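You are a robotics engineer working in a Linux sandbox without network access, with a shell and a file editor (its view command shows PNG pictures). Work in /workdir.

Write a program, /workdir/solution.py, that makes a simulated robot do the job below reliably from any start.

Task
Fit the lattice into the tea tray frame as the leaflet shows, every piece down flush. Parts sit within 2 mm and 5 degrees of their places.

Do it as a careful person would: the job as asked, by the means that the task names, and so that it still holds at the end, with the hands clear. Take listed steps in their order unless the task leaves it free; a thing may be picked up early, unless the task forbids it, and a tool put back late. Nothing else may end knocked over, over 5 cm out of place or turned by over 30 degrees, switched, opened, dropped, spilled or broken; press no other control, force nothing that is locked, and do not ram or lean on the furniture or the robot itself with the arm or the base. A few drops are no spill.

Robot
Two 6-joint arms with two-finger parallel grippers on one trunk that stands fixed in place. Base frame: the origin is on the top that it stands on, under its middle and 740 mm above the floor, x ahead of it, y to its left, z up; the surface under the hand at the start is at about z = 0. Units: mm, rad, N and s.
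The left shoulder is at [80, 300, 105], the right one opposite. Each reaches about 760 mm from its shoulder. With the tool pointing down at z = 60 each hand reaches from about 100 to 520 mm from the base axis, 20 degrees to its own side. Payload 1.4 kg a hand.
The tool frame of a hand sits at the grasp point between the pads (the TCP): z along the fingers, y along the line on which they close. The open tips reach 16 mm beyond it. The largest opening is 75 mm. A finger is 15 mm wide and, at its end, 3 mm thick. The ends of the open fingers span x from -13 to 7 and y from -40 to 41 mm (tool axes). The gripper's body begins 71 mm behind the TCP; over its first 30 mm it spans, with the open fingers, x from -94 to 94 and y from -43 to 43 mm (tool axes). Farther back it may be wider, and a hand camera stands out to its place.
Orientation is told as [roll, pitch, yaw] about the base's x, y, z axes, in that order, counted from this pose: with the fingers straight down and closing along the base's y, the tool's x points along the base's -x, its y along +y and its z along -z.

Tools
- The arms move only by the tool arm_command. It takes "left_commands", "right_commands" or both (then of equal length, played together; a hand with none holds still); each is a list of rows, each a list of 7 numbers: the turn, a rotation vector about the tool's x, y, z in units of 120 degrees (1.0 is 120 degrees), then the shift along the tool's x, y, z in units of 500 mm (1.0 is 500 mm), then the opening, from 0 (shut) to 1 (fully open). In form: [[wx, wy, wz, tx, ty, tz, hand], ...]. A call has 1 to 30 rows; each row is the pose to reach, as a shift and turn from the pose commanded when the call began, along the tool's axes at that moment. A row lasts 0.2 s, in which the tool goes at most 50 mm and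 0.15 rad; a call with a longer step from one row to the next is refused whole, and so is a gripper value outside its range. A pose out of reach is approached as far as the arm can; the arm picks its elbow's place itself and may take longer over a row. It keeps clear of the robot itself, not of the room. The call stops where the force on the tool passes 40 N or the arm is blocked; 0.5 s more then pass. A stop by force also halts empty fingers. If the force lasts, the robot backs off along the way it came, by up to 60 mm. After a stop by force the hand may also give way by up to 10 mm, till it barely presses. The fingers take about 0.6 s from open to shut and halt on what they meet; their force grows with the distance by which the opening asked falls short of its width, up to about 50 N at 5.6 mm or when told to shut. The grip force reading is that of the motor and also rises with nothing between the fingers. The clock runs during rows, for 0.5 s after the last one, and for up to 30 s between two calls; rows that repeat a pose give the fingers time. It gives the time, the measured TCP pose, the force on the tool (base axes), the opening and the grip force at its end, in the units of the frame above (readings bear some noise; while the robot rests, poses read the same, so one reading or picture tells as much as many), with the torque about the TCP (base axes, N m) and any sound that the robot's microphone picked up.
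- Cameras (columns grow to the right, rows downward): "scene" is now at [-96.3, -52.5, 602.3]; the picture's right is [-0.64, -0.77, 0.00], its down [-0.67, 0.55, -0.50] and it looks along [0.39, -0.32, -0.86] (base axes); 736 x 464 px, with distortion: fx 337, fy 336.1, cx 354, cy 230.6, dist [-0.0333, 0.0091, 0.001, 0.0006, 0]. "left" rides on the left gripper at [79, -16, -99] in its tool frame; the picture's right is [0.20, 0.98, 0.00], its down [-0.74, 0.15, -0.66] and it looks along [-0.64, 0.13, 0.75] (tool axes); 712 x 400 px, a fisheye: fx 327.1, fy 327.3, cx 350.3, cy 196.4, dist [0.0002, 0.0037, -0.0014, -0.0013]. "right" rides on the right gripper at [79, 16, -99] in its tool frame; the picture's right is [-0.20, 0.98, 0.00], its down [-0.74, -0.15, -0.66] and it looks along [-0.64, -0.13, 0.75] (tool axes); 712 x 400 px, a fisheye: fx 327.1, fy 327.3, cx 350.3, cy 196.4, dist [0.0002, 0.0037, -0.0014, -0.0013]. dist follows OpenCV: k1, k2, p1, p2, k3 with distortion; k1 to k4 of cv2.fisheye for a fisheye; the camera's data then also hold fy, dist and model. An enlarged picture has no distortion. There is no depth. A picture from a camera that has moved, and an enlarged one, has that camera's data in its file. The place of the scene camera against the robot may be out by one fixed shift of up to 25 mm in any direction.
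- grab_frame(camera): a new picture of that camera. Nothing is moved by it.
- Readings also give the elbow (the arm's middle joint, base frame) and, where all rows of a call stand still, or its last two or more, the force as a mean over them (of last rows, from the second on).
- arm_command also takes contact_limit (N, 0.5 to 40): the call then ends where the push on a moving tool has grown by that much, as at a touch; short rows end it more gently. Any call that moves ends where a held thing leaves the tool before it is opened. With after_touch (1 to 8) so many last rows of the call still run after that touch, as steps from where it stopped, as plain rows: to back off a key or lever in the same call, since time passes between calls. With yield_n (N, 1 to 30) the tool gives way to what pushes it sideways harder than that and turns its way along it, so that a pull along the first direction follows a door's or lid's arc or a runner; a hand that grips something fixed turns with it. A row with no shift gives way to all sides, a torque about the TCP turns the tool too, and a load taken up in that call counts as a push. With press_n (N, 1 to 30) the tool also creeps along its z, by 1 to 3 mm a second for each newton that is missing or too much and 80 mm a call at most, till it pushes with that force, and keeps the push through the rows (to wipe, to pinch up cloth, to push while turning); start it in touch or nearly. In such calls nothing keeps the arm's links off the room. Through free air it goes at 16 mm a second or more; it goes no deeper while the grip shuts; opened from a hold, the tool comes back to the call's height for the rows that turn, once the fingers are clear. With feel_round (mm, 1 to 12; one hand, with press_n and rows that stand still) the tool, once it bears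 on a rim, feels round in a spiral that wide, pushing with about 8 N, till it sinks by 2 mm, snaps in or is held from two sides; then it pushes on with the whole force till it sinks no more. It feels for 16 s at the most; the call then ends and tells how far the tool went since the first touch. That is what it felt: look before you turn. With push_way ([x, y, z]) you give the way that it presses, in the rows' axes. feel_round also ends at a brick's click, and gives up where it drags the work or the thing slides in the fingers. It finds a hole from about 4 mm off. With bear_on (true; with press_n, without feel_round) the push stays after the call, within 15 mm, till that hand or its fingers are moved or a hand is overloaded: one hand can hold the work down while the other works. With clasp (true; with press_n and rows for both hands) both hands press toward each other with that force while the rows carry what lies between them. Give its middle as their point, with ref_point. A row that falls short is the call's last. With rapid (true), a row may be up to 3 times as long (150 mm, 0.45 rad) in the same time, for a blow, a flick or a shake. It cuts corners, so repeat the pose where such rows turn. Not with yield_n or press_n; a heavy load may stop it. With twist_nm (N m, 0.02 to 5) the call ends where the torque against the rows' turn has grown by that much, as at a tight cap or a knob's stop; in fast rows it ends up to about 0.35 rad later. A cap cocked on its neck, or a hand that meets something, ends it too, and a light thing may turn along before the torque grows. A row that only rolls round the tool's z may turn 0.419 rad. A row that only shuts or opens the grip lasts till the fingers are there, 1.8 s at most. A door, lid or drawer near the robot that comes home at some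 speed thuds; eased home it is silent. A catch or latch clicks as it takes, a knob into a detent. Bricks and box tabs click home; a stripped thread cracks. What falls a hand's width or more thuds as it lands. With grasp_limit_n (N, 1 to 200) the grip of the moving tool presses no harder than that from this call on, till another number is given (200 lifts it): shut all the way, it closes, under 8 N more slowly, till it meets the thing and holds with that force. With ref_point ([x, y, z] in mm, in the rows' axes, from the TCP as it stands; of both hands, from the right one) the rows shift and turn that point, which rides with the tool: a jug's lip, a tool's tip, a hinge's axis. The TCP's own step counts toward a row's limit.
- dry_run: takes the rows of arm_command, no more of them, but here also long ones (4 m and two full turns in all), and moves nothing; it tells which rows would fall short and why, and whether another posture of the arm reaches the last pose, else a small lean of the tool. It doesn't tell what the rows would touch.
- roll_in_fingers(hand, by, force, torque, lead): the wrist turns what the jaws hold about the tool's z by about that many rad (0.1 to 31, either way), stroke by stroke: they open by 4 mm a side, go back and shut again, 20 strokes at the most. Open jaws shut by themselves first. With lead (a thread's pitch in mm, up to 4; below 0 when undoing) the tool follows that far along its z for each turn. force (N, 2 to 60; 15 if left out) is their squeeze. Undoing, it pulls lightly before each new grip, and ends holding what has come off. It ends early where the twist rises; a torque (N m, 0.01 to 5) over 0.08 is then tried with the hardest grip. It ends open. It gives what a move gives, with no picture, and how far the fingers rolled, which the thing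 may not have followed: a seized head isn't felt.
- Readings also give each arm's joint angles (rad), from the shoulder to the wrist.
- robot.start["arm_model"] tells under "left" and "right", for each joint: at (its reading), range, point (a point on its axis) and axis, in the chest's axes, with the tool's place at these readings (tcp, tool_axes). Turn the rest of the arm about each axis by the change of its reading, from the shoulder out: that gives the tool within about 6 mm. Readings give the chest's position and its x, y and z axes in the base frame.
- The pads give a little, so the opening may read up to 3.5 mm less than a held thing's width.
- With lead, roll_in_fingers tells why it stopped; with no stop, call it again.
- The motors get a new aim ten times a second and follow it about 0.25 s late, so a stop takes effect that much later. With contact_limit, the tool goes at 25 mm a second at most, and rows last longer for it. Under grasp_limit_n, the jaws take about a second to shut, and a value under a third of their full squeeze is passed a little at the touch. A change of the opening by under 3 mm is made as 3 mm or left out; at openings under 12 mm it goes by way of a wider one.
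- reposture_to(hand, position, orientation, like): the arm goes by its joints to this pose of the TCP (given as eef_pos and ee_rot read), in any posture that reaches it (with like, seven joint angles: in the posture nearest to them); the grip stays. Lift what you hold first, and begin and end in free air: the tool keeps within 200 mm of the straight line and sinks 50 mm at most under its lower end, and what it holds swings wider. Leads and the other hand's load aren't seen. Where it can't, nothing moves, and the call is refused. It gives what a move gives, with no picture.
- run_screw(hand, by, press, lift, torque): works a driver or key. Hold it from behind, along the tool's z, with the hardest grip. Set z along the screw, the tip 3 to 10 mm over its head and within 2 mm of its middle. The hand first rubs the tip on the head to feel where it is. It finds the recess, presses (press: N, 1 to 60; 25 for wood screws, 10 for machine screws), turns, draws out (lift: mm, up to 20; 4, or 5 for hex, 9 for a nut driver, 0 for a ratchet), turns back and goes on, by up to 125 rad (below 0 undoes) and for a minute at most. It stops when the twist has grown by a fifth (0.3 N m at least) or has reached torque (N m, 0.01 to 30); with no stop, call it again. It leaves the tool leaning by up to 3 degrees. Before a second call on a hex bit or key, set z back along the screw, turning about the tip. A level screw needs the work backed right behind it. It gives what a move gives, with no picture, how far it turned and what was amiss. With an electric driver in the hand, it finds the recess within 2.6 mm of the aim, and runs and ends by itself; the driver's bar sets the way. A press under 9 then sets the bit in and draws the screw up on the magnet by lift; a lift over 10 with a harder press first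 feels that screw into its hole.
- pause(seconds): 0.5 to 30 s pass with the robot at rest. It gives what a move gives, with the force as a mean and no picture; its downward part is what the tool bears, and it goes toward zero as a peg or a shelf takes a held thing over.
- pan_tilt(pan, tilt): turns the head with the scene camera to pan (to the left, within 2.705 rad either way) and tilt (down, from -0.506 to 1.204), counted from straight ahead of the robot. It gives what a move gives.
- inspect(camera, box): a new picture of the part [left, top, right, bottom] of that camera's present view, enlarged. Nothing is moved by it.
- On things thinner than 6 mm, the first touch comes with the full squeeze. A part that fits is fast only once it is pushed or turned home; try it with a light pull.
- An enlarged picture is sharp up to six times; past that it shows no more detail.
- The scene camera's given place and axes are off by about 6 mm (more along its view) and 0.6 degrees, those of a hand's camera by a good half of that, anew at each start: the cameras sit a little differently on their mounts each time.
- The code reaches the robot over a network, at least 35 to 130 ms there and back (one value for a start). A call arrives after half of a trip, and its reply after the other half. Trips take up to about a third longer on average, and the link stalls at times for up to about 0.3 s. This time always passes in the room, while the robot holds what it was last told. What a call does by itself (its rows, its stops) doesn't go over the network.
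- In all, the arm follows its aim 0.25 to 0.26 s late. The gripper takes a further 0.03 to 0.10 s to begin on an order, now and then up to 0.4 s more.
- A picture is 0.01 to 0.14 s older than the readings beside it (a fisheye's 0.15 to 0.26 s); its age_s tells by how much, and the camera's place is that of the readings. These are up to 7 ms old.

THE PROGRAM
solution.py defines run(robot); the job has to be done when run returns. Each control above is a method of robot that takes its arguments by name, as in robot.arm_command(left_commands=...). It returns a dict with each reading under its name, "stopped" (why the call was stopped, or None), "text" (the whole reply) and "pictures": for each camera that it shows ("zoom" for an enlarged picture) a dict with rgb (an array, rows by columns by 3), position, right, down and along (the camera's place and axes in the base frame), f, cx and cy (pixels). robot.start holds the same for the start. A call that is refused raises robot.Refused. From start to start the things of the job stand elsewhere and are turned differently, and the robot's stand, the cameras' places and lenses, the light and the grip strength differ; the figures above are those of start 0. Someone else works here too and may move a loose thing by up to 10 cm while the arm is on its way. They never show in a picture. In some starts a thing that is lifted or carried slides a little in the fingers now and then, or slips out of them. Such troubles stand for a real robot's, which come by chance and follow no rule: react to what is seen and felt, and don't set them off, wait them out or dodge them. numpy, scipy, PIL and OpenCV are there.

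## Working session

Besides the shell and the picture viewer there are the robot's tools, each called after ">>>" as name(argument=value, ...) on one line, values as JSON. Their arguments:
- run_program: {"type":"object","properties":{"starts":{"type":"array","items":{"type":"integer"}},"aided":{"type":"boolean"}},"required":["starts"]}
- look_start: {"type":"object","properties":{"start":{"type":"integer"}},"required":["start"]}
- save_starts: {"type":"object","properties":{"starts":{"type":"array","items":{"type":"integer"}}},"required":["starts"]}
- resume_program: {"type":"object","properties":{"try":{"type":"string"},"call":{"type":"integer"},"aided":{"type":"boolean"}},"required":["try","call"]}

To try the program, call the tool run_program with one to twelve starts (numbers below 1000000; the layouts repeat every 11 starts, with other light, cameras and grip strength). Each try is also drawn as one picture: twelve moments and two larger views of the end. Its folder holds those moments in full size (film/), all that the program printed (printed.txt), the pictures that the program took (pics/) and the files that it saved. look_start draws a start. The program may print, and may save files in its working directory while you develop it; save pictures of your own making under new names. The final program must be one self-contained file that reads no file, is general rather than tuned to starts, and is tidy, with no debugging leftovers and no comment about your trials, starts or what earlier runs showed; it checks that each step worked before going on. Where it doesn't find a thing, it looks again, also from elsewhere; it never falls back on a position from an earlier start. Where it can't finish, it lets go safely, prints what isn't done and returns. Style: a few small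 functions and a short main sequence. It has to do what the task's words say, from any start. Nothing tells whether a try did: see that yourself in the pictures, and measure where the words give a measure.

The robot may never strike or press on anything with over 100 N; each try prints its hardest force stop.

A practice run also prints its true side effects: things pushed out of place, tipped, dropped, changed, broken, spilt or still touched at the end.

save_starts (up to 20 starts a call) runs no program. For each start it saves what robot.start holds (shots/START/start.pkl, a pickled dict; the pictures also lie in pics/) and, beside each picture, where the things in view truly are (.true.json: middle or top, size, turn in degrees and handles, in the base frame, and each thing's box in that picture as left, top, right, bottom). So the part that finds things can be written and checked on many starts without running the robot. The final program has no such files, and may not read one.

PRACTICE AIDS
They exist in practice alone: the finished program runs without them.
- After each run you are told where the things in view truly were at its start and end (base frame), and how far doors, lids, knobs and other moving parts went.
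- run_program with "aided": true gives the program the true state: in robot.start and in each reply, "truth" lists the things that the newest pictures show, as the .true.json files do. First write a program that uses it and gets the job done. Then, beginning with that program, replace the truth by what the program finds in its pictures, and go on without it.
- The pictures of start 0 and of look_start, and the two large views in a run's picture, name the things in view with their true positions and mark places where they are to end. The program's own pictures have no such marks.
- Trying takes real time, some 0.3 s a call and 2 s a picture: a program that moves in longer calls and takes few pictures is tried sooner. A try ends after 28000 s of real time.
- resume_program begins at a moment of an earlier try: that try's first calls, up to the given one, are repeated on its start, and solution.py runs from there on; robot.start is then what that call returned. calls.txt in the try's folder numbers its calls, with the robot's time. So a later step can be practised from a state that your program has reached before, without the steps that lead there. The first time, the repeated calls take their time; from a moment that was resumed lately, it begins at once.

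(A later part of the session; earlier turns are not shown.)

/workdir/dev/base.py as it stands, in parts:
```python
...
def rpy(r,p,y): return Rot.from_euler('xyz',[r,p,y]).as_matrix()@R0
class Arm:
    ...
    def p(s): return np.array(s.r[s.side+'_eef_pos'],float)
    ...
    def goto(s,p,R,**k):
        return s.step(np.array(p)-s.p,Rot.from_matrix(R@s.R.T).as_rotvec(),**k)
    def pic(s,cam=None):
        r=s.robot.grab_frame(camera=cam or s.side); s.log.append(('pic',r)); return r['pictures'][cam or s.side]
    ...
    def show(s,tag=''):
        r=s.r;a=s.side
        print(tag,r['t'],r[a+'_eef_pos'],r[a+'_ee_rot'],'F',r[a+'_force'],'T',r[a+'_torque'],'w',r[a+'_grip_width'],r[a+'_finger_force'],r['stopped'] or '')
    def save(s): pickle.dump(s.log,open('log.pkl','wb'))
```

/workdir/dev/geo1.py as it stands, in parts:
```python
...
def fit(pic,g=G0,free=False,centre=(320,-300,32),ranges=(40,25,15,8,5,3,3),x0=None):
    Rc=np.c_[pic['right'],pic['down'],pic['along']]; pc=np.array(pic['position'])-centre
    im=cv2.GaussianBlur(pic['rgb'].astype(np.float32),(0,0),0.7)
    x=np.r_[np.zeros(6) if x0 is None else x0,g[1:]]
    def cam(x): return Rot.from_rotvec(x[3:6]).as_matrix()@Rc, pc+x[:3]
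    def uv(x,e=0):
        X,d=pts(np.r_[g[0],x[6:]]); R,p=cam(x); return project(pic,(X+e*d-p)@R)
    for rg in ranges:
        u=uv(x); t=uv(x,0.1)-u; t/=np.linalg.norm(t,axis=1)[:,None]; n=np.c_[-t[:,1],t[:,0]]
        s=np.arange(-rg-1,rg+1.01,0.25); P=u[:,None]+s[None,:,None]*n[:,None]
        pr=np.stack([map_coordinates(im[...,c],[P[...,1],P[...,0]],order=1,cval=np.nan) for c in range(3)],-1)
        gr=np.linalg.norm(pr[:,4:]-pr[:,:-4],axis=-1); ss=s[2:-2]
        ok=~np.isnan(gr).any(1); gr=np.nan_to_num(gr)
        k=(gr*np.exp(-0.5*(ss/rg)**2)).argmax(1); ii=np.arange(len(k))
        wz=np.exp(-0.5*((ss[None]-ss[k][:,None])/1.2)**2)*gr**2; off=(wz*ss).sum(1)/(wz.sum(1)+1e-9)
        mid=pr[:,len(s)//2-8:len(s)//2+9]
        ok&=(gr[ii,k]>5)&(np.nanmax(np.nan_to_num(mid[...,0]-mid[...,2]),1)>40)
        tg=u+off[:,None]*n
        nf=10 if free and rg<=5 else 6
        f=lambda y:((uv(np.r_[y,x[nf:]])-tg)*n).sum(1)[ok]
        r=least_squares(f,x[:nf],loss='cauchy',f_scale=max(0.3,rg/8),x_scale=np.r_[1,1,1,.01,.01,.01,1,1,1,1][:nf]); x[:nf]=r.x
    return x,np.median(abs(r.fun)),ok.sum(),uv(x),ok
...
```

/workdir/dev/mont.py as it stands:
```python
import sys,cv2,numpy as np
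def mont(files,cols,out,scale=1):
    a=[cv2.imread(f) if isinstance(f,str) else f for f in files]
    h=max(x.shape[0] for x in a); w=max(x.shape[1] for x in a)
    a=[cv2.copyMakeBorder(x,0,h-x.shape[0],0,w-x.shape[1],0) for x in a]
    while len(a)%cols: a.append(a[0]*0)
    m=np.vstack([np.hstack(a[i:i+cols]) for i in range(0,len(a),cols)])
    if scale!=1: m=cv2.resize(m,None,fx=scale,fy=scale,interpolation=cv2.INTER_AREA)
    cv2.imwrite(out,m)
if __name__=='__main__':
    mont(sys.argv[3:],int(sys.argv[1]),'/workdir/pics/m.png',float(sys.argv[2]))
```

View /workdir/pics/m.png

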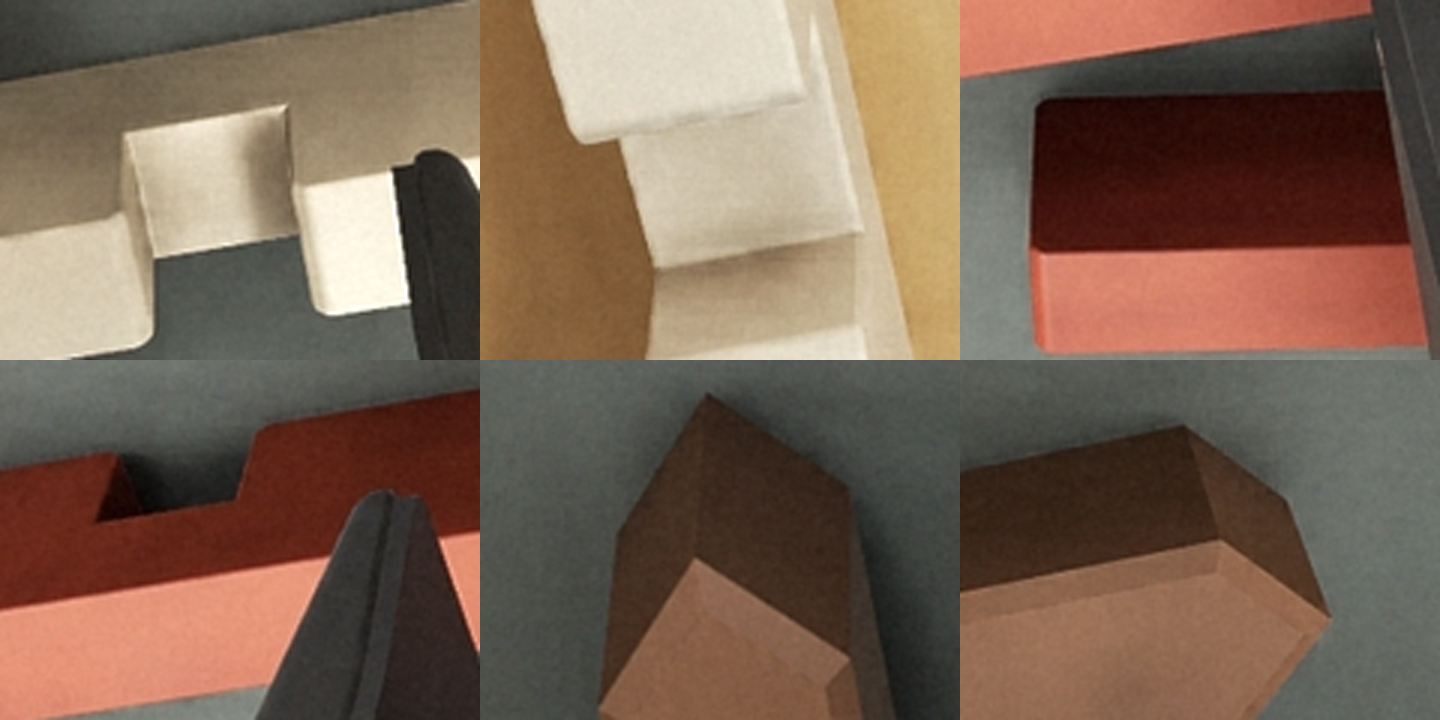

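```bash
cd /workdir
cat > dev/p1_geom.py <<'E'
"""Fits the lattice into the tea tray frame: maple strips, padauk strips, far diagonals, near diagonals.

Lengths are in mm and angles in rad. A pose is a 4 x 4 matrix. A piece's x runs along it and its z is up when it stands.
"""
import cv2
import numpy as np
from scipy.optimize import least_squares
from scipy.spatial import ConvexHull
from scipy.spatial.transform import Rotation

BOARD = 9.0                                  # top of the job board above the table
OUTER, INNER, RIM = 113.5, 97.5, 23.0        # the frame: half widths and height
SLOT_DEPTH, SLOT_WIDTH, PITCH = 6.0, 9.6, 51.0
WIDTH, HEIGHT = 9.0, 18.0                    # section of every piece
LENGTH = {"maple": 206.0, "padauk": 206.0, "walnut": 58.2}
OPEN, TIP = 75.0, 16.0                       # widest grip; fingertips beyond the TCP
DOWN = np.diag([-1.0, 1.0, -1.0, 1.0])       # the tool with its fingers straight down
DEG = np.pi / 180


# ---------------------------------------------------------------- poses and shapes

def pose(shift=(0, 0, 0), turn=(0, 0, 0)):
    T = np.eye(4)
    T[:3, :3], T[:3, 3] = Rotation.from_rotvec(turn).as_matrix(), shift
    return T


def six(T):
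    """Shift and rotation vector of a pose."""
    return np.r_[T[:3, 3], Rotation.from_matrix(T[:3, :3]).as_rotvec()]


def unsix(x):
    return pose(x[:3], x[3:6])


inv = np.linalg.inv


def apply(T, points):
    return np.asarray(points, float) @ T[:3, :3].T + T[:3, 3]


def unit(v):
    return v / (np.linalg.norm(v, axis=-1, keepdims=True) + 1e-12)


def heading(T):
    return np.arctan2(T[1, 0], T[0, 0])


def carry_over(T):
    """Takes a small motion told in a frame to the same motion told in the frame's parent."""
    R, A = T[:3, :3], np.zeros((6, 6))
    A[:3, :3] = A[3:, 3:] = R
    A[:3, 3:] = np.cross(T[:3, 3], R.T).T
    return A


def spread(*sigmas):
    """Covariance of a pose from three shifts (mm) and three turns (degrees)."""
    return np.diag((np.array(sigmas) * [1, 1, 1, DEG, DEG, DEG]) ** 2)


def hull(points):
    """The half spaces of a convex solid."""
    return np.unique(ConvexHull(points).equations.round(6), axis=0)


def corners(low, high):
    return np.array([[x, y, z] for x in (low[0], high[0]) for y in (low[1], high[1]) for z in (low[2], high[2])], float)


def ring(points):
    return list(zip(points, np.roll(points, -1, axis=0)))


class Shape:
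    """Points along a thing's edges with their directions, and the convex solids that it is made of."""

    def __init__(self, edges, solids, step=1.5):
        points, along = [], []
        for a, b in edges:
            size = np.linalg.norm(np.subtract(b, a))
            if size > 3:
                f = np.linspace(1.2 / size, 1 - 1.2 / size, max(3, min(int(size / step), 60)))
                points.append(np.outer(1 - f, a) + np.outer(f, b))
                along.append(np.tile(unit(np.subtract(b, a)), (len(f), 1)))
        self.points, self.along = np.vstack(points), np.vstack(along)
        self.corners = np.vstack(solids)
        self.solids = [hull(s) for s in solids]


def strip_shape(notch_side):
    """A strip with its three notches in the top (1) or the bottom (-1)."""
    end, w, h, gap, bevel = LENGTH["maple"] / 2, WIDTH / 2, HEIGHT / 2, SLOT_WIDTH / 2, 0.8
    stops = [-end] + [k * PITCH + s * gap for k in (-1, 0, 1) for s in (-1, 1)] + [end]
    side = [(end, bevel - h), (end - bevel, -h), (bevel - end, -h), (-end, bevel - h)]
    solids = [corners((-end, -w, -h), (end, w, 0))]
    for a, b in zip(stops[::2], stops[1::2]):
        side += [(a, 0)] * (a > -end) + [(a, h - bevel), (a + bevel, h), (b - bevel, h), (b, h - bevel)] + [(b, 0)] * (b < end)
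        solids.append(corners((a, -w, -1), (b, w, h)))
    flip = np.array([1, 1, notch_side])
    left, right = (np.array([(x, y, z) for x, z in side]) * flip for y in (w, -w))
    across = [(a, b) for a, b in zip(left, right) if abs(a[2]) < h]
    return Shape(ring(left) + ring(right) + across, [s * flip for s in solids])


def diagonal_shape():
    """A bar with pointed ends, bevelled round its top and bottom."""
    def outline(inset, z):
        end, w = LENGTH["walnut"] / 2 - inset * np.sqrt(2), WIDTH / 2 - inset
        return np.array([(end, 0, z), (end - w, w, z), (w - end, w, z), (-end, 0, z), (w - end, -w, z), (end - w, -w, z)])
    h = HEIGHT / 2
    top, bottom = outline(0, h - 1), outline(0, 1 - h)
    return Shape(ring(top) + ring(bottom) + list(zip(top, bottom)),
                 [np.vstack([top, bottom, outline(1, h), outline(1, -h)])], step=1.0)


def frame_shape():
    """The outline of the frame's top, which holds the frame's origin."""
    side = [(INNER, -INNER, 0)]
    for k in (-1, 0, 1):
        a, b = k * PITCH - SLOT_WIDTH / 2, k * PITCH + SLOT_WIDTH / 2
        side += [(INNER, a, 0), (INNER + SLOT_DEPTH, a, 0), (INNER + SLOT_DEPTH, b, 0), (INNER, b, 0)]
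    quarters = [pose(turn=(0, 0, k * np.pi / 2)) for k in range(4)]
    inner = np.vstack([apply(Q, side) for Q in quarters])
    outer = np.vstack([apply(Q, [(OUTER, OUTER, 0)]) for Q in quarters])
    walls = [apply(Q, corners((INNER + SLOT_DEPTH, -OUTER, -RIM), (OUTER, OUTER, 0))) for Q in quarters]
    return Shape(ring(inner) + ring(outer), walls, step=2.5)


SHAPES = {"maple": strip_shape(1), "padauk": strip_shape(-1), "walnut": diagonal_shape(), "frame": frame_shape()}


def gripper_solids(opening):
    """The fingers and the gripper's body in the tool's frame, drawn a little large."""
    solids = [hull(corners((-60, -55, -110), (34, 55, -58)))]
    for s in (-1, 1):
        def section(z, x, y):
            return [(a, s * (opening / 2 + b), z) for a in (-x, x) for b in (-0.5, y)]
        solids += [hull(section(17.5, 5, 4.5) + section(-12, 11, 10)), hull(section(-10, 11, 9) + section(-62, 27, 33))]
    return solids


def hidden(points, eye, solids, margin=0.0):
    """Which of the points cannot be seen from the eye; the solids are grown by the margin."""
    blocked = np.zeros(len(points), bool)
    for planes in solids:
        start = planes[:, :3] @ eye + planes[:, 3] - margin
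        rate = (points - eye) @ planes[:, :3].T
        t = -start / np.where(abs(rate) < 1e-9, 1e-9, rate)
        enter = np.where(rate <= -1e-9, t, 0).max(1)
        leave = np.where(rate > -1e-9, t, 1).min(1)
        blocked |= enter < np.minimum(leave, 1)
    return blocked
E
cat > dev/p2_view.py <<'E'


# ---------------------------------------------------------------- pictures

class View:
    """A picture with its camera; `told` is the camera's pose as the robot tells it."""

    def __init__(self, picture):
        self.rgb = np.asarray(picture["rgb"], np.float32)
        self.model, self.dist = picture.get("model"), np.asarray(picture.get("dist", np.zeros(5)), float)
        self.focal = np.array([picture["f"], picture.get("fy", picture["f"])])
        self.middle = np.array([picture["cx"], picture["cy"]])
        self.told = np.eye(4)
        axes = np.c_[picture["right"], picture["down"], picture["along"]]
        self.told[:3, :3], self.told[:3, 3] = Rotation.from_matrix(axes).as_matrix(), picture["position"]
        self.camera = self.told
        self.covers = []                     # (pose in the camera's frame, solids) of what stands in the way
        r, g, b = np.moveaxis(cv2.GaussianBlur(self.rgb, (0, 0), 0.6), 2, 0)
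        self.tones = np.dstack([(r + g + b) / 3, r - g, g - b])

    def pixels(self, points):
        """Where points of the camera's frame show."""
        x, y, z = np.moveaxis(points, -1, 0)
        k = self.dist
        if self.model == "fisheye":
            r = np.hypot(x, y) + 1e-9
            angle = np.arctan2(r, z)
            scale = angle * np.polyval([k[3], k[2], k[1], k[0], 1], angle ** 2) / r
            x, y = x * scale, y * scale
        else:
            x, y = x / np.maximum(z, 1), y / np.maximum(z, 1)
            r2 = np.minimum(x * x + y * y, 2.5)
            scale = np.polyval([k[4], k[1], k[0], 1], r2)
            x, y = (x * scale + 2 * k[2] * x * y + k[3] * (r2 + 2 * x * x),
                    y * scale + 2 * k[3] * x * y + k[2] * (r2 + 2 * y * y))
        return np.stack([x, y], -1) * self.focal + self.middle

    def rays(self, pixels):
        """Unit directions, in the camera's frame, of pixels."""
        flat = ((np.asarray(pixels, float) - self.middle) / self.focal).reshape(-1, 1, 2)
        undo = cv2.fisheye.undistortPoints if self.model == "fisheye" else cv2.undistortPoints
        flat = undo(flat, np.eye(3), self.dist).reshape(-1, 2)
        return unit(np.c_[flat, np.ones(len(flat))])

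    def inside(self, pixels, margin=3):
        size = np.array(self.rgb.shape[1::-1])
        ok = ((pixels >= margin) & (pixels <= size - 1 - margin)).all(-1)
        if self.model == "fisheye":
            ok &= np.linalg.norm(pixels - self.middle, axis=-1) < 0.48 * size[0] - margin
        return ok

    def shows(self, points):
        """Which points of the camera's frame lie in the picture with nothing known in front of them."""
        ok = self.inside(self.pixels(points)) & (points[:, 2] > 10)
        for T, solids, margin in self.covers:
            back = inv(T)
            ok[ok] = ~hidden(apply(back, points[ok]), back[:3, 3], solids, margin)
        return ok


def sample(image, pixels):
    return cv2.remap(image, pixels.astype(np.float32), None, cv2.INTER_LINEAR, borderMode=cv2.BORDER_REPLICATE)


def edge_profiles(view, shape, T, reach, step):
    """For a shape's edge points in sight: how their pixels move with its pose, and the contrast across each edge."""
    points = apply(T, shape.points)
    ok = view.shows(points)
    ok[ok] = ~hidden(shape.points[ok], inv(T)[:3, 3], shape.solids, -0.12)
    if ok.sum() < 12:
        return None
    own, points = shape.points[ok], points[ok]
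    at = view.pixels(points)
    slope = np.stack([view.pixels(points + 0.01 * axis) - at for axis in T[:3, :3].T], -1) / 0.01
    along = unit(np.einsum("nij,nj->ni", slope, shape.along[ok]))
    across = np.c_[-along[:, 1], along[:, 0]]
    gain = np.einsum("ni,nij->nj", across, slope)
    offsets = np.arange(-reach - 1, reach + 1.01, step)
    line = at[:, None] + offsets[None, :, None] * across[:, None]
    tones = sum(sample(view.tones, line + k * along[:, None]) for k in (-1.2, 0, 1.2)) / 3
    k = int(round(1 / step))
    contrast = np.linalg.norm(tones[:, 2 * k:] - tones[:, :-2 * k], axis=-1) * view.inside(line[:, k:-k], 1)
    return np.c_[gain, np.cross(own, gain)], offsets[k:-k], contrast, ok


def search_edges(view, shape, T, guess, cov, rng):
    """The pose near T, within the doubt about the guess, that lays the most edge points on edges."""
    root = np.linalg.cholesky(cov)
    found = edge_profiles(view, shape, T, 70, 1.0)
    if found is None:
        return T
    keep = rng.permutation(len(found[0]))[:350]
    J, offsets, contrast = found[0][keep] @ root, found[1], found[2][keep]
    worth = np.minimum(contrast / 25, 1).astype(np.float32)
    here = np.linalg.solve(root, six(inv(guess) @ T))
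    tries = np.vstack([np.zeros(6), rng.normal(size=(2500, 6)) * 1.2 - here])
    rows = np.arange(len(J))
    blur = max(1.0, np.sqrt(np.median((J ** 2).sum(1))) / 3)
    for _ in range(14):
        grown = cv2.dilate(worth, np.ones((1, 2 * int(blur / 2) + 1)))
        soft = cv2.GaussianBlur(grown, (0, 0), blur / 2 + 0.3, sigmaY=0.01)
        at = np.clip(np.rint(tries @ J.T - offsets[0]), 0, len(offsets) - 1).astype(int)
        score = soft[rows, at].mean(1) - 0.003 * ((tries + here) ** 2).sum(1)
        best = tries[np.argsort(-score)[:60]]
        shake = np.linalg.cholesky(inv(np.eye(6) + J.T @ J / (len(J) * blur ** 2)))
        tries = np.vstack([best, np.repeat(best, 12, 0) + rng.normal(size=(720, 6)) @ shake.T * 0.7])
        blur = max(1.0, blur * 0.8)
    return T @ unsix(root @ best[0])


class Fit:
    """A shape's pose in a camera's frame, its covariance, and the share of its edge points that lie on edges."""

    def __init__(self, T, cov, share=0.0, count=0):
        self.T, self.cov, self.share, self.count = T, cov, share, count


def fit_edges(view, shape, guess, cov, searches=1):
    """Fits a shape to the picture, from a guess of its pose in the camera's frame with that covariance."""
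    T, rng, prior = guess, np.random.default_rng(0), inv(cov)
    for _ in range(searches):
        T = search_edges(view, shape, T, guess, cov, rng)
    for reach in (4, 3, 2, 2):
        found = edge_profiles(view, shape, T, reach + 2, 0.25)
        if found is None:
            return Fit(guess, cov)
        J, offsets, contrast, _ = found
        peak = np.pad((contrast[:, 1:-1] >= contrast[:, :-2]) & (contrast[:, 1:-1] > contrast[:, 2:]), ((0, 0), (1, 1)))
        rated = peak * contrast * np.exp(-0.5 * (offsets / reach) ** 2) * (abs(offsets) <= reach + 1)
        best = rated.argmax(1)
        strength = (peak * contrast)[np.arange(len(J)), best]
        near = np.exp(-0.5 * (offsets - offsets[best, None]) ** 2 / 0.8 ** 2) * contrast ** 2 + 1e-9
        seen = near @ offsets / near.sum(1)
        trust = np.clip((strength - 4) / 14, 0, 1)
        here, x = six(inv(guess) @ T), np.zeros(6)
        for _ in range(5):
            weight = trust / (1 + ((seen - J @ x) / (0.2 * reach)) ** 2) ** 2
            info = prior + (J.T * weight) @ J
            x = np.linalg.solve(info, J.T @ (weight * seen) - prior @ here)
        T = T @ unsix(x)
    on_edge = (abs(seen - J @ x) < 1.0) & (strength > 7)
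    return Fit(T, inv(info), on_edge.mean(), len(J))
E
cat > dev/build.sh <<'E'
cd /workdir/dev; cat p[0-9]_*.py > core.py
E
cat > dev/dbg.py <<'E'
import numpy as np, cv2, pickle, glob, json
from core import *
from mont import mont
np.set_printoptions(precision=2,suppress=True,linewidth=170)
def draw(im,view,shape,T,col=(0,255,0),s=1):
    P=apply(T,shape.points); ok=view.shows(P); ok[ok]=~hidden(shape.points[ok],inv(T)[:3,3],shape.solids,-0.12)
    for q in view.pixels(P[ok]): cv2.circle(im,tuple(np.round(((q+.5)*s-.5)*16).astype(int)),8,col,-1,cv2.LINE_AA,4)
    return im
def bgr(view,s=1): return cv2.resize(np.ascontiguousarray(view.rgb[...,::-1]).astype(np.uint8),None,fx=s,fy=s,interpolation=cv2.INTER_CUBIC)
def tcp(r,side='right'):
    T=np.eye(4); T[:3,:3]=Rotation.from_euler('xyz',r[side+'_ee_rot']).as_matrix(); T[:3,3]=r[side+'_eef_pos']; return T@DOWN
def deg(x): return np.r_[x[:3],np.degrees(x[3:6])]
E
cat > dev/t1.py <<'E'
from dbg import *
import time
log=pickle.load(open('/workdir/runs/004_start1/log.pkl','rb'))
W=pose((320,-300,32)); out=[]
for l in log:
    if l[0]=='cmd': r=l[3]; continue
    v=View(list(l[1]['pictures'].values())[0]); H=tcp(r)
    v.covers=[(inv(v.told)@H,gripper_solids(r['right_grip_width']),2.5)]
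    A=carry_over(inv(W)@H); cov=A@spread(5,5,5,2,2,3)@A.T
    t=time.time(); f=fit_edges(v,SHAPES['frame'],inv(v.told)@W,cov,2); t=time.time()-t
    C=W@inv(f.T); Ht=C@inv(v.told)@H
    print(l[0],H[:3,3],Ht[:3,3]-H[:3,3],deg(six(Ht@inv(H)))[3:],round(f.share,2),f.count,round(t,2),deg(np.sqrt(np.diag(f.cov))), six(inv(H)@v.told)[:3])
    im=draw(bgr(v),v,SHAPES['frame'],f.T)
    if l[0]=='pic':
        yy,xx=np.mgrid[0:400:2,0:712:2]; px=np.c_[xx.ravel(),yy.ravel()]; ok=v.shows(v.rays(px)*400).reshape(xx.shape); e=cv2.Canny(ok.astype(np.uint8)*255,50,100)>0
        im[::2,::2][e]=(0,0,255); out.append(im)
mont([out[i] for i in (0,3,4,12)],2,'/workdir/pics/m.png',1)
E
sh dev/build.sh; cd dev; python3 t1.py
```

```text
pic [ 290.1 -299.9  160.1] [ 4.61 -0.25 -2.8 ] [-0.69 -0.26  4.57] 1.0 307 0.1 [0.2  0.17 0.15 0.22 0.11 0.08] [  79.65   16.66 -100.09]
pic [ 288.4 -300.6  166.7] [ 4.96 -0.4  -2.78] [-0.46 -0.53  4.54] 1.0 285 0.09 [0.17 0.18 0.16 0.25 0.13 0.09] [ 79.67  16.78 -99.9 ]
pic [ 289.7 -300.1  100. ] [ 4.92 -1.33 -2.88] [-0.76 -0.17  4.23] 1.0 192 0.07 [0.13 0.23 0.16 0.22 0.16 0.08] [  79.77   16.96 -100.23]
zoom [ 289.7 -300.1  100. ] [-0.  0. -0.] [ 0.  0. -0.] 0.0 0 0.0 [5.53 5.76 5.11 2.   2.   3.  ] [  79.77   16.96 -100.23]
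zoom [ 289.7 -300.1  100. ] [ 4.65 -1.57 -2.95] [-0.74 -0.2   4.23] 1.0 313 0.09 [0.02 0.08 0.09 0.07 0.09 0.02] [  79.77   16.96 -100.23]
pic [ 319.4 -299.8   59.7] [ 4.83 -0.38 -2.74] [-0.78 -0.15  4.47] 1.0 163 0.05 [0.12 0.26 0.1  0.18 0.12 0.08] [  79.2    16.9  -100.01]
pic [ 320.  -299.8  101. ] [ 5.54  2.17 -2.21] [-0.56 -0.13  4.29] 1.0 238 0.07 [0.14 0.16 0.1  0.17 0.14 0.06] [ 79.11  17.18 -99.98]
pic [ 319.5 -298.9   99.9] [ 3.58  4.4  -2.23] [-0.65  0.17  4.28] 1.0 180 0.06 [0.27 0.16 0.11 0.16 0.23 0.09] [  78.26   17.27 -100.04]
pic [ 319.5 -300.   100.1] [ 2.02 -2.6  -3.06] [-0.94 -0.08  4.37] 1.0 239 0.08 [0.16 0.14 0.1  0.14 0.17 0.07] [  79.71   16.25 -100.4 ]
pic [ 319.7 -300.   100.1] [-1.46 -1.77 -3.48] [-1.05  0.23  4.46] 1.0 184 0.06 [0.24 0.15 0.11 0.15 0.21 0.08] [  79.5    15.48 -100.26]
pic [ 269.8 -299.1   59.8] [-1.32 -2.48 -3.33] [-1.01  0.31  4.16] 1.0 138 0.05 [0.25 0.15 0.19 0.18 0.2  0.08] [  79.6    15.68 -100.01]
pic [ 250.3 -149.7  159.9] [ 5.43 -1.25 -2.42] [-0.89 -0.9   4.52] 0.99 431 0.11 [0.12 0.17 0.33 0.12 0.13 0.06] [ 79.89  16.76 -99.83]
pic [ 250.2 -450.1  160.4] [ 4.07  0.89 -2.56] [-0.29  0.05  4.34] 1.0 407 0.1 [0.11 0.13 0.3  0.13 0.14 0.06] [ 79.63  16.72 -99.99]
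pic [ 371.2 -349.9   59.2] [ 5.08  2.58 -2.23] [-0.48  0.05  4.21] 1.0 146 0.05 [0.24 0.12 0.22 0.24 0.21 0.09] [ 78.91  17.3  -99.96]
pic [ 319.7 -301.5   80.7] [ 4.94 -1.32 -2.65] [-0.7  -0.15  4.28] 1.0 213 0.07 [0.13 0.21 0.08 0.16 0.11 0.07] [ 79.65  16.91 -99.92]
zoom [ 319.7 -301.5   80.7] [-0.  0. -0.] [-0.  0. -0.] 0.0 0 0.0 [5.28 5.28 5.   2.   2.   3.  ] [ 79.65  16.91 -99.92]
```

View /workdir/pics/m.png

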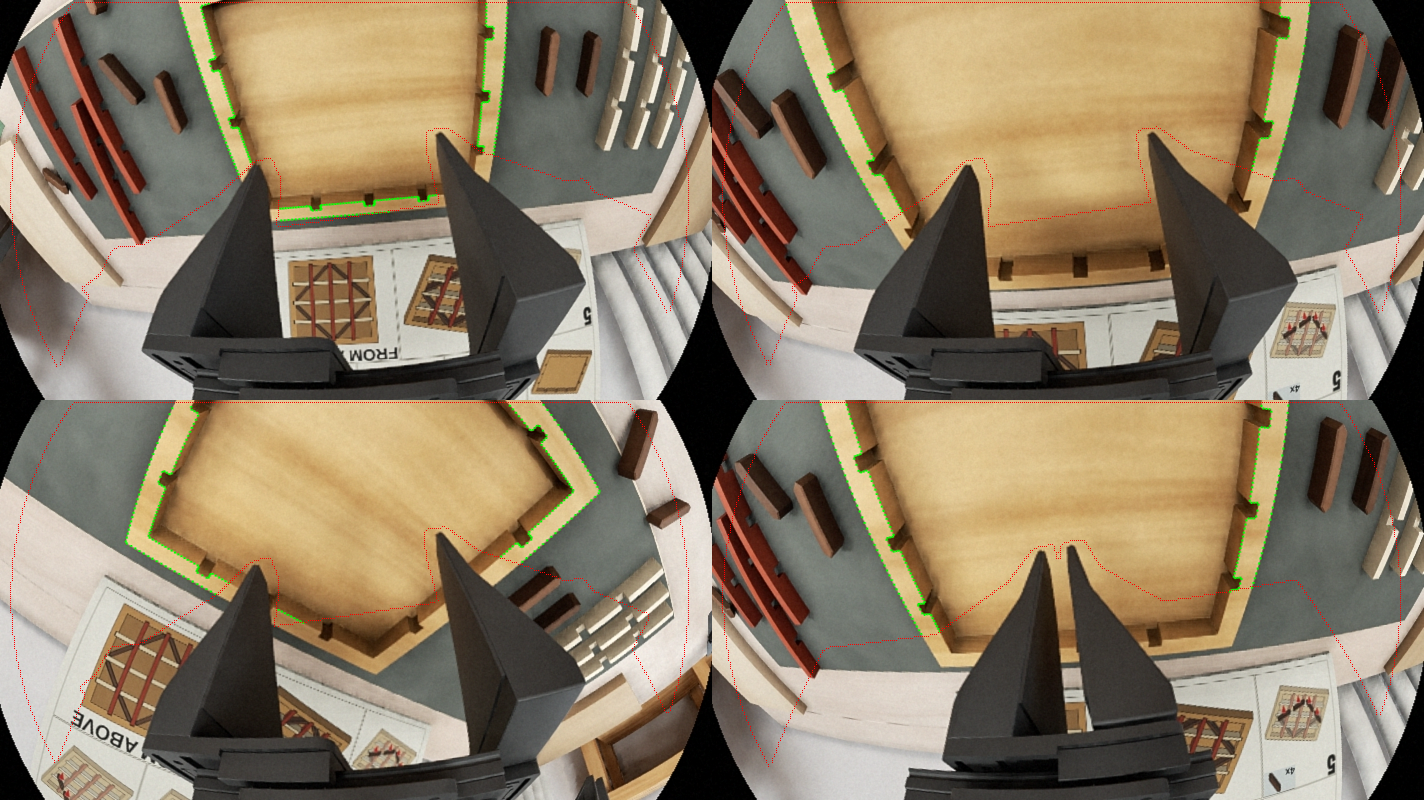

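```bash
cd /workdir; cat > dev/t2.py <<'E'
from dbg import *
log=pickle.load(open('/workdir/runs/004_start1/log.pkl','rb'))
for l in log:
    if l[0]=='cmd': r=l[3]; continue
    v=View(list(l[1]['pictures'].values())[0]); H=tcp(r); break
M=inv(H)@v.told; M[:3,3]=(79,16,-99); print(M.round(4))
def tri(a,b,s):
    ra,rb=v.rays([a,b])@M[:3,:3].T
    f=lambda X:np.r_[np.cross(X+[0,s*37.5,0]-M[:3,3],ra),np.cross(X+[0,s*4.6,0]-M[:3,3],rb)]
    o=least_squares(f,np.zeros(3)); return o.x,round(np.abs(o.fun).max(),1)
for n,a,b,s in [('apex',(260,165),(330,150),-1),('knee',(240,205),(316,191),-1),('c2',(178,270),(258,260),-1),('base',(152,315),(240,305),-1),('front',(190,332),(298,322),-1),('rear',(283,342),(348,335),-1),('apex',(440,131),(360,145),1),('knee',(478,178),(383,187),1),('c2',(570,255),(450,265),1),('b',(585,282),(461,295),1),('front',(518,287),(397,313),1)]:
    print(n,s,*tri(a,b,s))
E
cd dev; python3 t2.py; cd ..
cat > solution.py <<'E'
import sys,time; sys.path.insert(0,'/workdir/dev')
from base import *
def run(robot):
    sys.stdout=open('out.txt','w')
    a=Arm(robot)
    a.goto(a.p+[0,0,30],a.R)
    for p,y,pt,rl in [([290,-300,140],0,0,0),([320,-300,60],0,0,0),([320,-300,70],0.78,0,0),([320,-300,70],1.57,0,0),([370,-300,70],1.57,0,0),([270,-300,70],1.57,0,0),([320,-300,70],-0.78,0,0),([320,-300,70],-1.57,0,0),
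        ([300,-130,70],0,0,0),([300,-40,100],-0.6,0,0),([250,-450,70],0,0,0),([300,-600,90],0.6,0,0),([300,-600,90],1.0,0,0),([320,-300,90],0,0.4,0),([320,-300,90],0,-0.4,0),([320,-300,90],0,0,0.5),([320,-300,90],0,0,-0.5),([230,-300,100],0,0.3,0)]:
        for i in range(2): a.goto(p,rpy(rl,pt,y),hold=i)
        a.show(str(p))
        a.pic()
    a.save()
E
```

```text
[[ -0.2   -0.74  -0.64  79.  ]
 [  0.98  -0.15  -0.13  16.  ]
 [ -0.    -0.66   0.75 -99.  ]
 [  0.     0.     0.     1.  ]]
apex -1 [ 5.75 -3.3  18.77] 0.3
knee -1 [ 2.84 -8.45 -3.79] 0.3
c2 -1 [  6.23 -23.97 -37.96] 0.5
base -1 [ 12.2  -22.36 -59.13] 1.3
front -1 [ 10.74  -6.19 -63.8 ] 1.1
rear -1 [-61.63  -9.43 -33.76] 0.8
apex 1 [ 9.66  1.06 13.37] 0.3
knee 1 [  7.81   8.06 -14.78] 1.0
c2 1 [ 12.72  22.19 -54.73] 1.8
b 1 [ 11.73  23.27 -62.97] 1.8
front 1 [  3.33   7.95 -57.83] 0.6
```

>>> run_program(starts=[2,3,4,5,6])

```text
start 2: the program ran to its end; ended at 57 s after 55 calls; force stops 0; side effects: none; picture: runs/006_start2/film.png
truly, at the start (base frame, mm): tea tray frame middle [320.0, -300.0, 21.0], turned -90.0 degrees; maple lattice strip middle [361.0, 42.0, 18.0], turned -176.0 degrees; maple lattice strip middle [280.0, -5.0, 18.0], turned 0.0 degrees; maple lattice strip middle [323.0, -48.0, 18.0], turned -4.0 degrees; padauk lattice strip middle [344.0, -570.0, 18.0], turned 1.0 degrees; padauk lattice strip middle [280.0, -595.0, 18.0], turned 0.0 degrees; padauk lattice strip middle [304.0, -692.0, 18.0], turned -162.0 degrees; walnut diagonal middle [155.0, -110.0, 16.0], turned 3.0 degrees; walnut diagonal middle [148.0, -209.0, 10.0], turned -50.0 degrees; walnut diagonal middle [182.0, -469.0, 18.0], turned -53.0 degrees; walnut diagonal middle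 [70.0, -472.0, 9.0], turned -135.0 degrees; walnut diagonal middle [295.0, -95.0, 18.0], turned 0.0 degrees; walnut diagonal middle [295.0, -140.0, 18.0], turned 0.0 degrees; walnut diagonal middle [295.0, -505.0, 18.0], turned 0.0 degrees; walnut diagonal middle [295.0, -460.0, 18.0], turned 0.0 degrees; mdf backing board middle [430.0, 250.0, 9.0], turned -90.0 degrees
truly, at the end (base frame, mm): tea tray frame middle [320.0, -300.0, 21.0], turned -90.0 degrees; maple lattice strip middle [361.0, 42.0, 18.0], turned -176.0 degrees; maple lattice strip middle [280.0, -5.0, 18.0], turned 0.0 degrees; maple lattice strip middle [323.0, -48.0, 18.0], turned -4.0 degrees; padauk lattice strip middle [344.0, -570.0, 18.0], turned 1.0 degrees; padauk lattice strip middle [280.0, -595.0, 18.0], turned 0.0 degrees; padauk lattice strip middle [304.0, -692.0, 18.0], turned -162.0 degrees; walnut diagonal middle [155.0, -110.0, 16.0], turned 3.0 degrees; walnut diagonal middle [148.0, -209.0, 10.0], turned -50.0 degrees; walnut diagonal middle [182.0, -469.0, 18.0], turned -53.0 degrees; walnut diagonal middle [70.0, -472.0, 9.0], turned -135.0 degrees; walnut diagonal middle [295.0, -95.0, 18.0], turned 0.0 degrees; walnut diagonal middle [295.0, -140.0, 18.0], turned 0.0 degrees; walnut diagonal middle [295.0, -505.0, 18.0], turned 0.0 degrees; walnut diagonal middle [295.0, -460.0, 18.0], turned 0.0 degrees; mdf backing board middle [430.0, 250.0, 9.0], turned -90.0 degrees

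start 3: the program ran to its end; ended at 57 s after 55 calls; force stops 0; side effects: none; picture: runs/006_start3/film.png
truly, at the start (base frame, mm): tea tray frame middle [320.0, -300.0, 21.0], turned -90.0 degrees; maple lattice strip middle [360.0, 40.0, 18.0], turned -178.0 degrees; maple lattice strip middle [280.0, -5.0, 18.0], turned 0.0 degrees; maple lattice strip middle [280.0, -50.0, 18.0], turned 0.0 degrees; padauk lattice strip middle [280.0, -550.0, 18.0], turned 0.0 degrees; padauk lattice strip middle [280.0, -595.0, 18.0], turned 0.0 degrees; padauk lattice strip middle [280.0, -640.0, 18.0], turned 0.0 degrees; walnut diagonal middle [91.0, -83.0, 9.0], turned 132.0 degrees; walnut diagonal middle [205.0, -505.0, 18.0], turned 0.0 degrees; walnut diagonal middle [169.0, -469.0, 18.0], turned 179.0 degrees; walnut diagonal middle [295.0, -95.0, 18.0], turned 0.0 degrees; walnut diagonal middle [295.0, -140.0, 18.0], turned 0.0 degrees; walnut diagonal middle [287.0, -684.0, 18.0], turned 12.0 degrees; walnut diagonal middle [295.0, -460.0, 18.0], turned 0.0 degrees; mdf backing board middle [430.0, 250.0, 9.0], turned -90.0 degrees; lattice tray job board middle [320.0, -300.0, 5.0], turned -90.0 degrees
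truly, at the end (base frame, mm): tea tray frame middle [320.0, -300.0, 21.0], turned -90.0 degrees; maple lattice strip middle [360.0, 40.0, 18.0], turned -178.0 degrees; maple lattice strip middle [280.0, -5.0, 18.0], turned 0.0 degrees; maple lattice strip middle [280.0, -50.0, 18.0], turned 0.0 degrees; padauk lattice strip middle [280.0, -550.0, 18.0], turned 0.0 degrees; padauk lattice strip middle [280.0, -595.0, 18.0], turned 0.0 degrees; padauk lattice strip middle [280.0, -640.0, 18.0], turned 0.0 degrees; walnut diagonal middle [91.0, -83.0, 9.0], turned 132.0 degrees; walnut diagonal middle [160.0, -406.0, 17.0], turned -161.0 degrees; walnut diagonal middle [205.0, -505.0, 18.0], turned 0.0 degrees; walnut diagonal middle [169.0, -469.0, 18.0], turned 179.0 degrees; walnut diagonal middle [295.0, -95.0, 18.0], turned 0.0 degrees; walnut diagonal middle [295.0, -140.0, 18.0], turned 0.0 degrees; walnut diagonal middle [287.0, -684.0, 18.0], turned 12.0 degrees; walnut diagonal middle [295.0, -460.0, 18.0], turned 0.0 degrees; mdf backing board middle [430.0, 250.0, 9.0], turned -90.0 degrees

start 4: the program ran to its end; ended at 57 s after 55 calls; force stops 0; side effects: none; picture: runs/006_start4/film.png
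truly, at the start (base frame, mm): tea tray frame middle [320.0, -300.0, 21.0], turned -90.0 degrees; maple lattice strip middle [280.0, 40.0, 18.0], turned 0.0 degrees; maple lattice strip middle [280.0, -5.0, 18.0], turned 0.0 degrees; maple lattice strip middle [280.0, -50.0, 18.0], turned 0.0 degrees; padauk lattice strip middle [333.0, -582.0, 18.0], turned 179.0 degrees; padauk lattice strip middle [320.0, -683.0, 18.0], turned 176.0 degrees; padauk lattice strip middle [280.0, -640.0, 18.0], turned 0.0 degrees; walnut diagonal middle [95.0, -126.0, 9.0], turned -26.0 degrees; walnut diagonal middle [203.0, -457.0, 18.0], turned -82.0 degrees; walnut diagonal middle [205.0, -505.0, 18.0], turned 0.0 degrees; walnut diagonal middle [109.0, -467.0, 9.0], turned 48.0 degrees; walnut diagonal middle [295.0, -95.0, 18.0], turned 0.0 degrees; walnut diagonal middle [295.0, -140.0, 18.0], turned 0.0 degrees; walnut diagonal middle [309.0, -531.0, 18.0], turned 115.0 degrees; walnut diagonal middle [295.0, -460.0, 18.0], turned 0.0 degrees; mdf backing board middle [430.0, 250.0, 9.0], turned -90.0 degrees
truly, at the end (base frame, mm): tea tray frame middle [320.0, -300.0, 21.0], turned -90.0 degrees; maple lattice strip middle [280.0, 40.0, 18.0], turned 0.0 degrees; maple lattice strip middle [280.0, -5.0, 18.0], turned 0.0 degrees; maple lattice strip middle [280.0, -50.0, 18.0], turned 0.0 degrees; padauk lattice strip middle [333.0, -582.0, 18.0], turned 179.0 degrees; padauk lattice strip middle [320.0, -683.0, 18.0], turned 176.0 degrees; padauk lattice strip middle [280.0, -640.0, 18.0], turned 0.0 degrees; walnut diagonal middle [95.0, -126.0, 9.0], turned -26.0 degrees; walnut diagonal middle [203.0, -457.0, 18.0], turned -82.0 degrees; walnut diagonal middle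 [205.0, -505.0, 18.0], turned 0.0 degrees; walnut diagonal middle [109.0, -467.0, 9.0], turned 48.0 degrees; walnut diagonal middle [295.0, -95.0, 18.0], turned 0.0 degrees; walnut diagonal middle [295.0, -140.0, 18.0], turned 0.0 degrees; walnut diagonal middle [309.0, -531.0, 18.0], turned 115.0 degrees; walnut diagonal middle [295.0, -460.0, 18.0], turned 0.0 degrees; mdf backing board middle [430.0, 250.0, 9.0], turned -90.0 degrees

start 5: the program ran to its end; ended at 55 s after 55 calls; force stops 0; side effects: none; picture: runs/006_start5/film.png
truly, at the start (base frame, mm): tea tray frame middle [320.0, -300.0, 21.0], turned -90.0 degrees; maple lattice strip middle [280.0, 40.0, 18.0], turned 0.0 degrees; maple lattice strip middle [280.0, -5.0, 18.0], turned 0.0 degrees; maple lattice strip middle [280.0, -50.0, 18.0], turned 0.0 degrees; padauk lattice strip middle [280.0, -550.0, 18.0], turned 0.0 degrees; padauk lattice strip middle [357.0, -685.0, 18.0], turned 172.0 degrees; padauk lattice strip middle [374.0, -592.0, 18.0], turned 11.0 degrees; walnut diagonal middle [156.0, -115.0, 9.0], turned 86.0 degrees; walnut diagonal middle [106.0, -186.0, 9.0], turned -99.0 degrees; walnut diagonal middle [205.0, -505.0, 18.0], turned 0.0 degrees; walnut diagonal middle [100.0, -509.0, 9.0], turned -60.0 degrees; walnut diagonal middle [295.0, -95.0, 18.0], turned 0.0 degrees; walnut diagonal middle [295.0, -140.0, 18.0], turned 0.0 degrees; walnut diagonal middle [295.0, -505.0, 18.0], turned 0.0 degrees; walnut diagonal middle [291.0, -432.0, 18.0], turned -2.0 degrees; mdf backing board middle [430.0, 250.0, 9.0], turned -90.0 degrees
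truly, at the end (base frame, mm): tea tray frame middle [320.0, -300.0, 21.0], turned -90.0 degrees; maple lattice strip middle [280.0, 40.0, 18.0], turned 0.0 degrees; maple lattice strip middle [280.0, -5.0, 18.0], turned 0.0 degrees; maple lattice strip middle [280.0, -50.0, 18.0], turned 0.0 degrees; padauk lattice strip middle [280.0, -550.0, 18.0], turned 0.0 degrees; padauk lattice strip middle [357.0, -685.0, 18.0], turned 172.0 degrees; padauk lattice strip middle [374.0, -592.0, 18.0], turned 11.0 degrees; walnut diagonal middle [156.0, -115.0, 9.0], turned 86.0 degrees; walnut diagonal middle [106.0, -186.0, 9.0], turned -99.0 degrees; walnut diagonal middle [205.0, -505.0, 18.0], turned 0.0 degrees; walnut diagonal middle [100.0, -509.0, 9.0], turned -60.0 degrees; walnut diagonal middle [295.0, -95.0, 18.0], turned 0.0 degrees; walnut diagonal middle [295.0, -140.0, 18.0], turned 0.0 degrees; walnut diagonal middle [295.0, -505.0, 18.0], turned 0.0 degrees; walnut diagonal middle [291.0, -432.0, 18.0], turned -2.0 degrees; mdf backing board middle [430.0, 250.0, 9.0], turned -90.0 degrees

start 6: the program ran to its end; ended at 58 s after 55 calls; force stops 0; side effects: none; picture: runs/006_start6/film.png
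truly, at the start (base frame, mm): tea tray frame middle [320.0, -300.0, 21.0], turned -90.0 degrees; maple lattice strip middle [280.0, 40.0, 18.0], turned 0.0 degrees; maple lattice strip middle [280.0, -5.0, 18.0], turned 0.0 degrees; maple lattice strip middle [280.0, -50.0, 18.0], turned 0.0 degrees; padauk lattice strip middle [280.0, -550.0, 18.0], turned 0.0 degrees; padauk lattice strip middle [374.0, -598.0, 18.0], turned 4.0 degrees; padauk lattice strip middle [280.0, -640.0, 18.0], turned 0.0 degrees; walnut diagonal middle [142.0, -110.0, 14.0], turned 16.0 degrees; walnut diagonal middle [94.0, -159.0, 9.0], turned 16.0 degrees; walnut diagonal middle [67.0, -463.0, 9.0], turned 166.0 degrees; walnut diagonal middle [220.0, -482.0, 18.0], turned -130.0 degrees; walnut diagonal middle [295.0, -95.0, 18.0], turned 0.0 degrees; walnut diagonal middle [295.0, -140.0, 18.0], turned 0.0 degrees; walnut diagonal middle [295.0, -460.0, 18.0], turned 0.0 degrees; mdf backing board middle [430.0, 250.0, 9.0], turned -90.0 degrees; buffing cloth middle [128.0, -859.0, 20.0], its own corners [[16.0, -883.0, 1.0], [123.0, -880.0, 1.0], [251.0, -781.0, 1.0], [109.0, -914.0, 22.0]], 20% lying open
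truly, at the end (base frame, mm): tea tray frame middle [320.0, -300.0, 21.0], turned -90.0 degrees; maple lattice strip middle [280.0, 40.0, 18.0], turned 0.0 degrees; maple lattice strip middle [280.0, -5.0, 18.0], turned 0.0 degrees; maple lattice strip middle [280.0, -50.0, 18.0], turned 0.0 degrees; padauk lattice strip middle [280.0, -550.0, 18.0], turned 0.0 degrees; padauk lattice strip middle [374.0, -598.0, 18.0], turned 4.0 degrees; padauk lattice strip middle [280.0, -640.0, 18.0], turned 0.0 degrees; walnut diagonal middle [142.0, -110.0, 14.0], turned 16.0 degrees; walnut diagonal middle [94.0, -159.0, 9.0], turned 16.0 degrees; walnut diagonal middle [67.0, -463.0, 9.0], turned 166.0 degrees; walnut diagonal middle [220.0, -482.0, 18.0], turned -130.0 degrees; walnut diagonal middle [295.0, -95.0, 18.0], turned 0.0 degrees; walnut diagonal middle [295.0, -140.0, 18.0], turned 0.0 degrees; walnut diagonal middle [324.0, -685.0, 18.0], turned -11.0 degrees; walnut diagonal middle [295.0, -460.0, 18.0], turned 0.0 degrees; mdf backing board middle [430.0, 250.0, 9.0], turned -90.0 degrees
```

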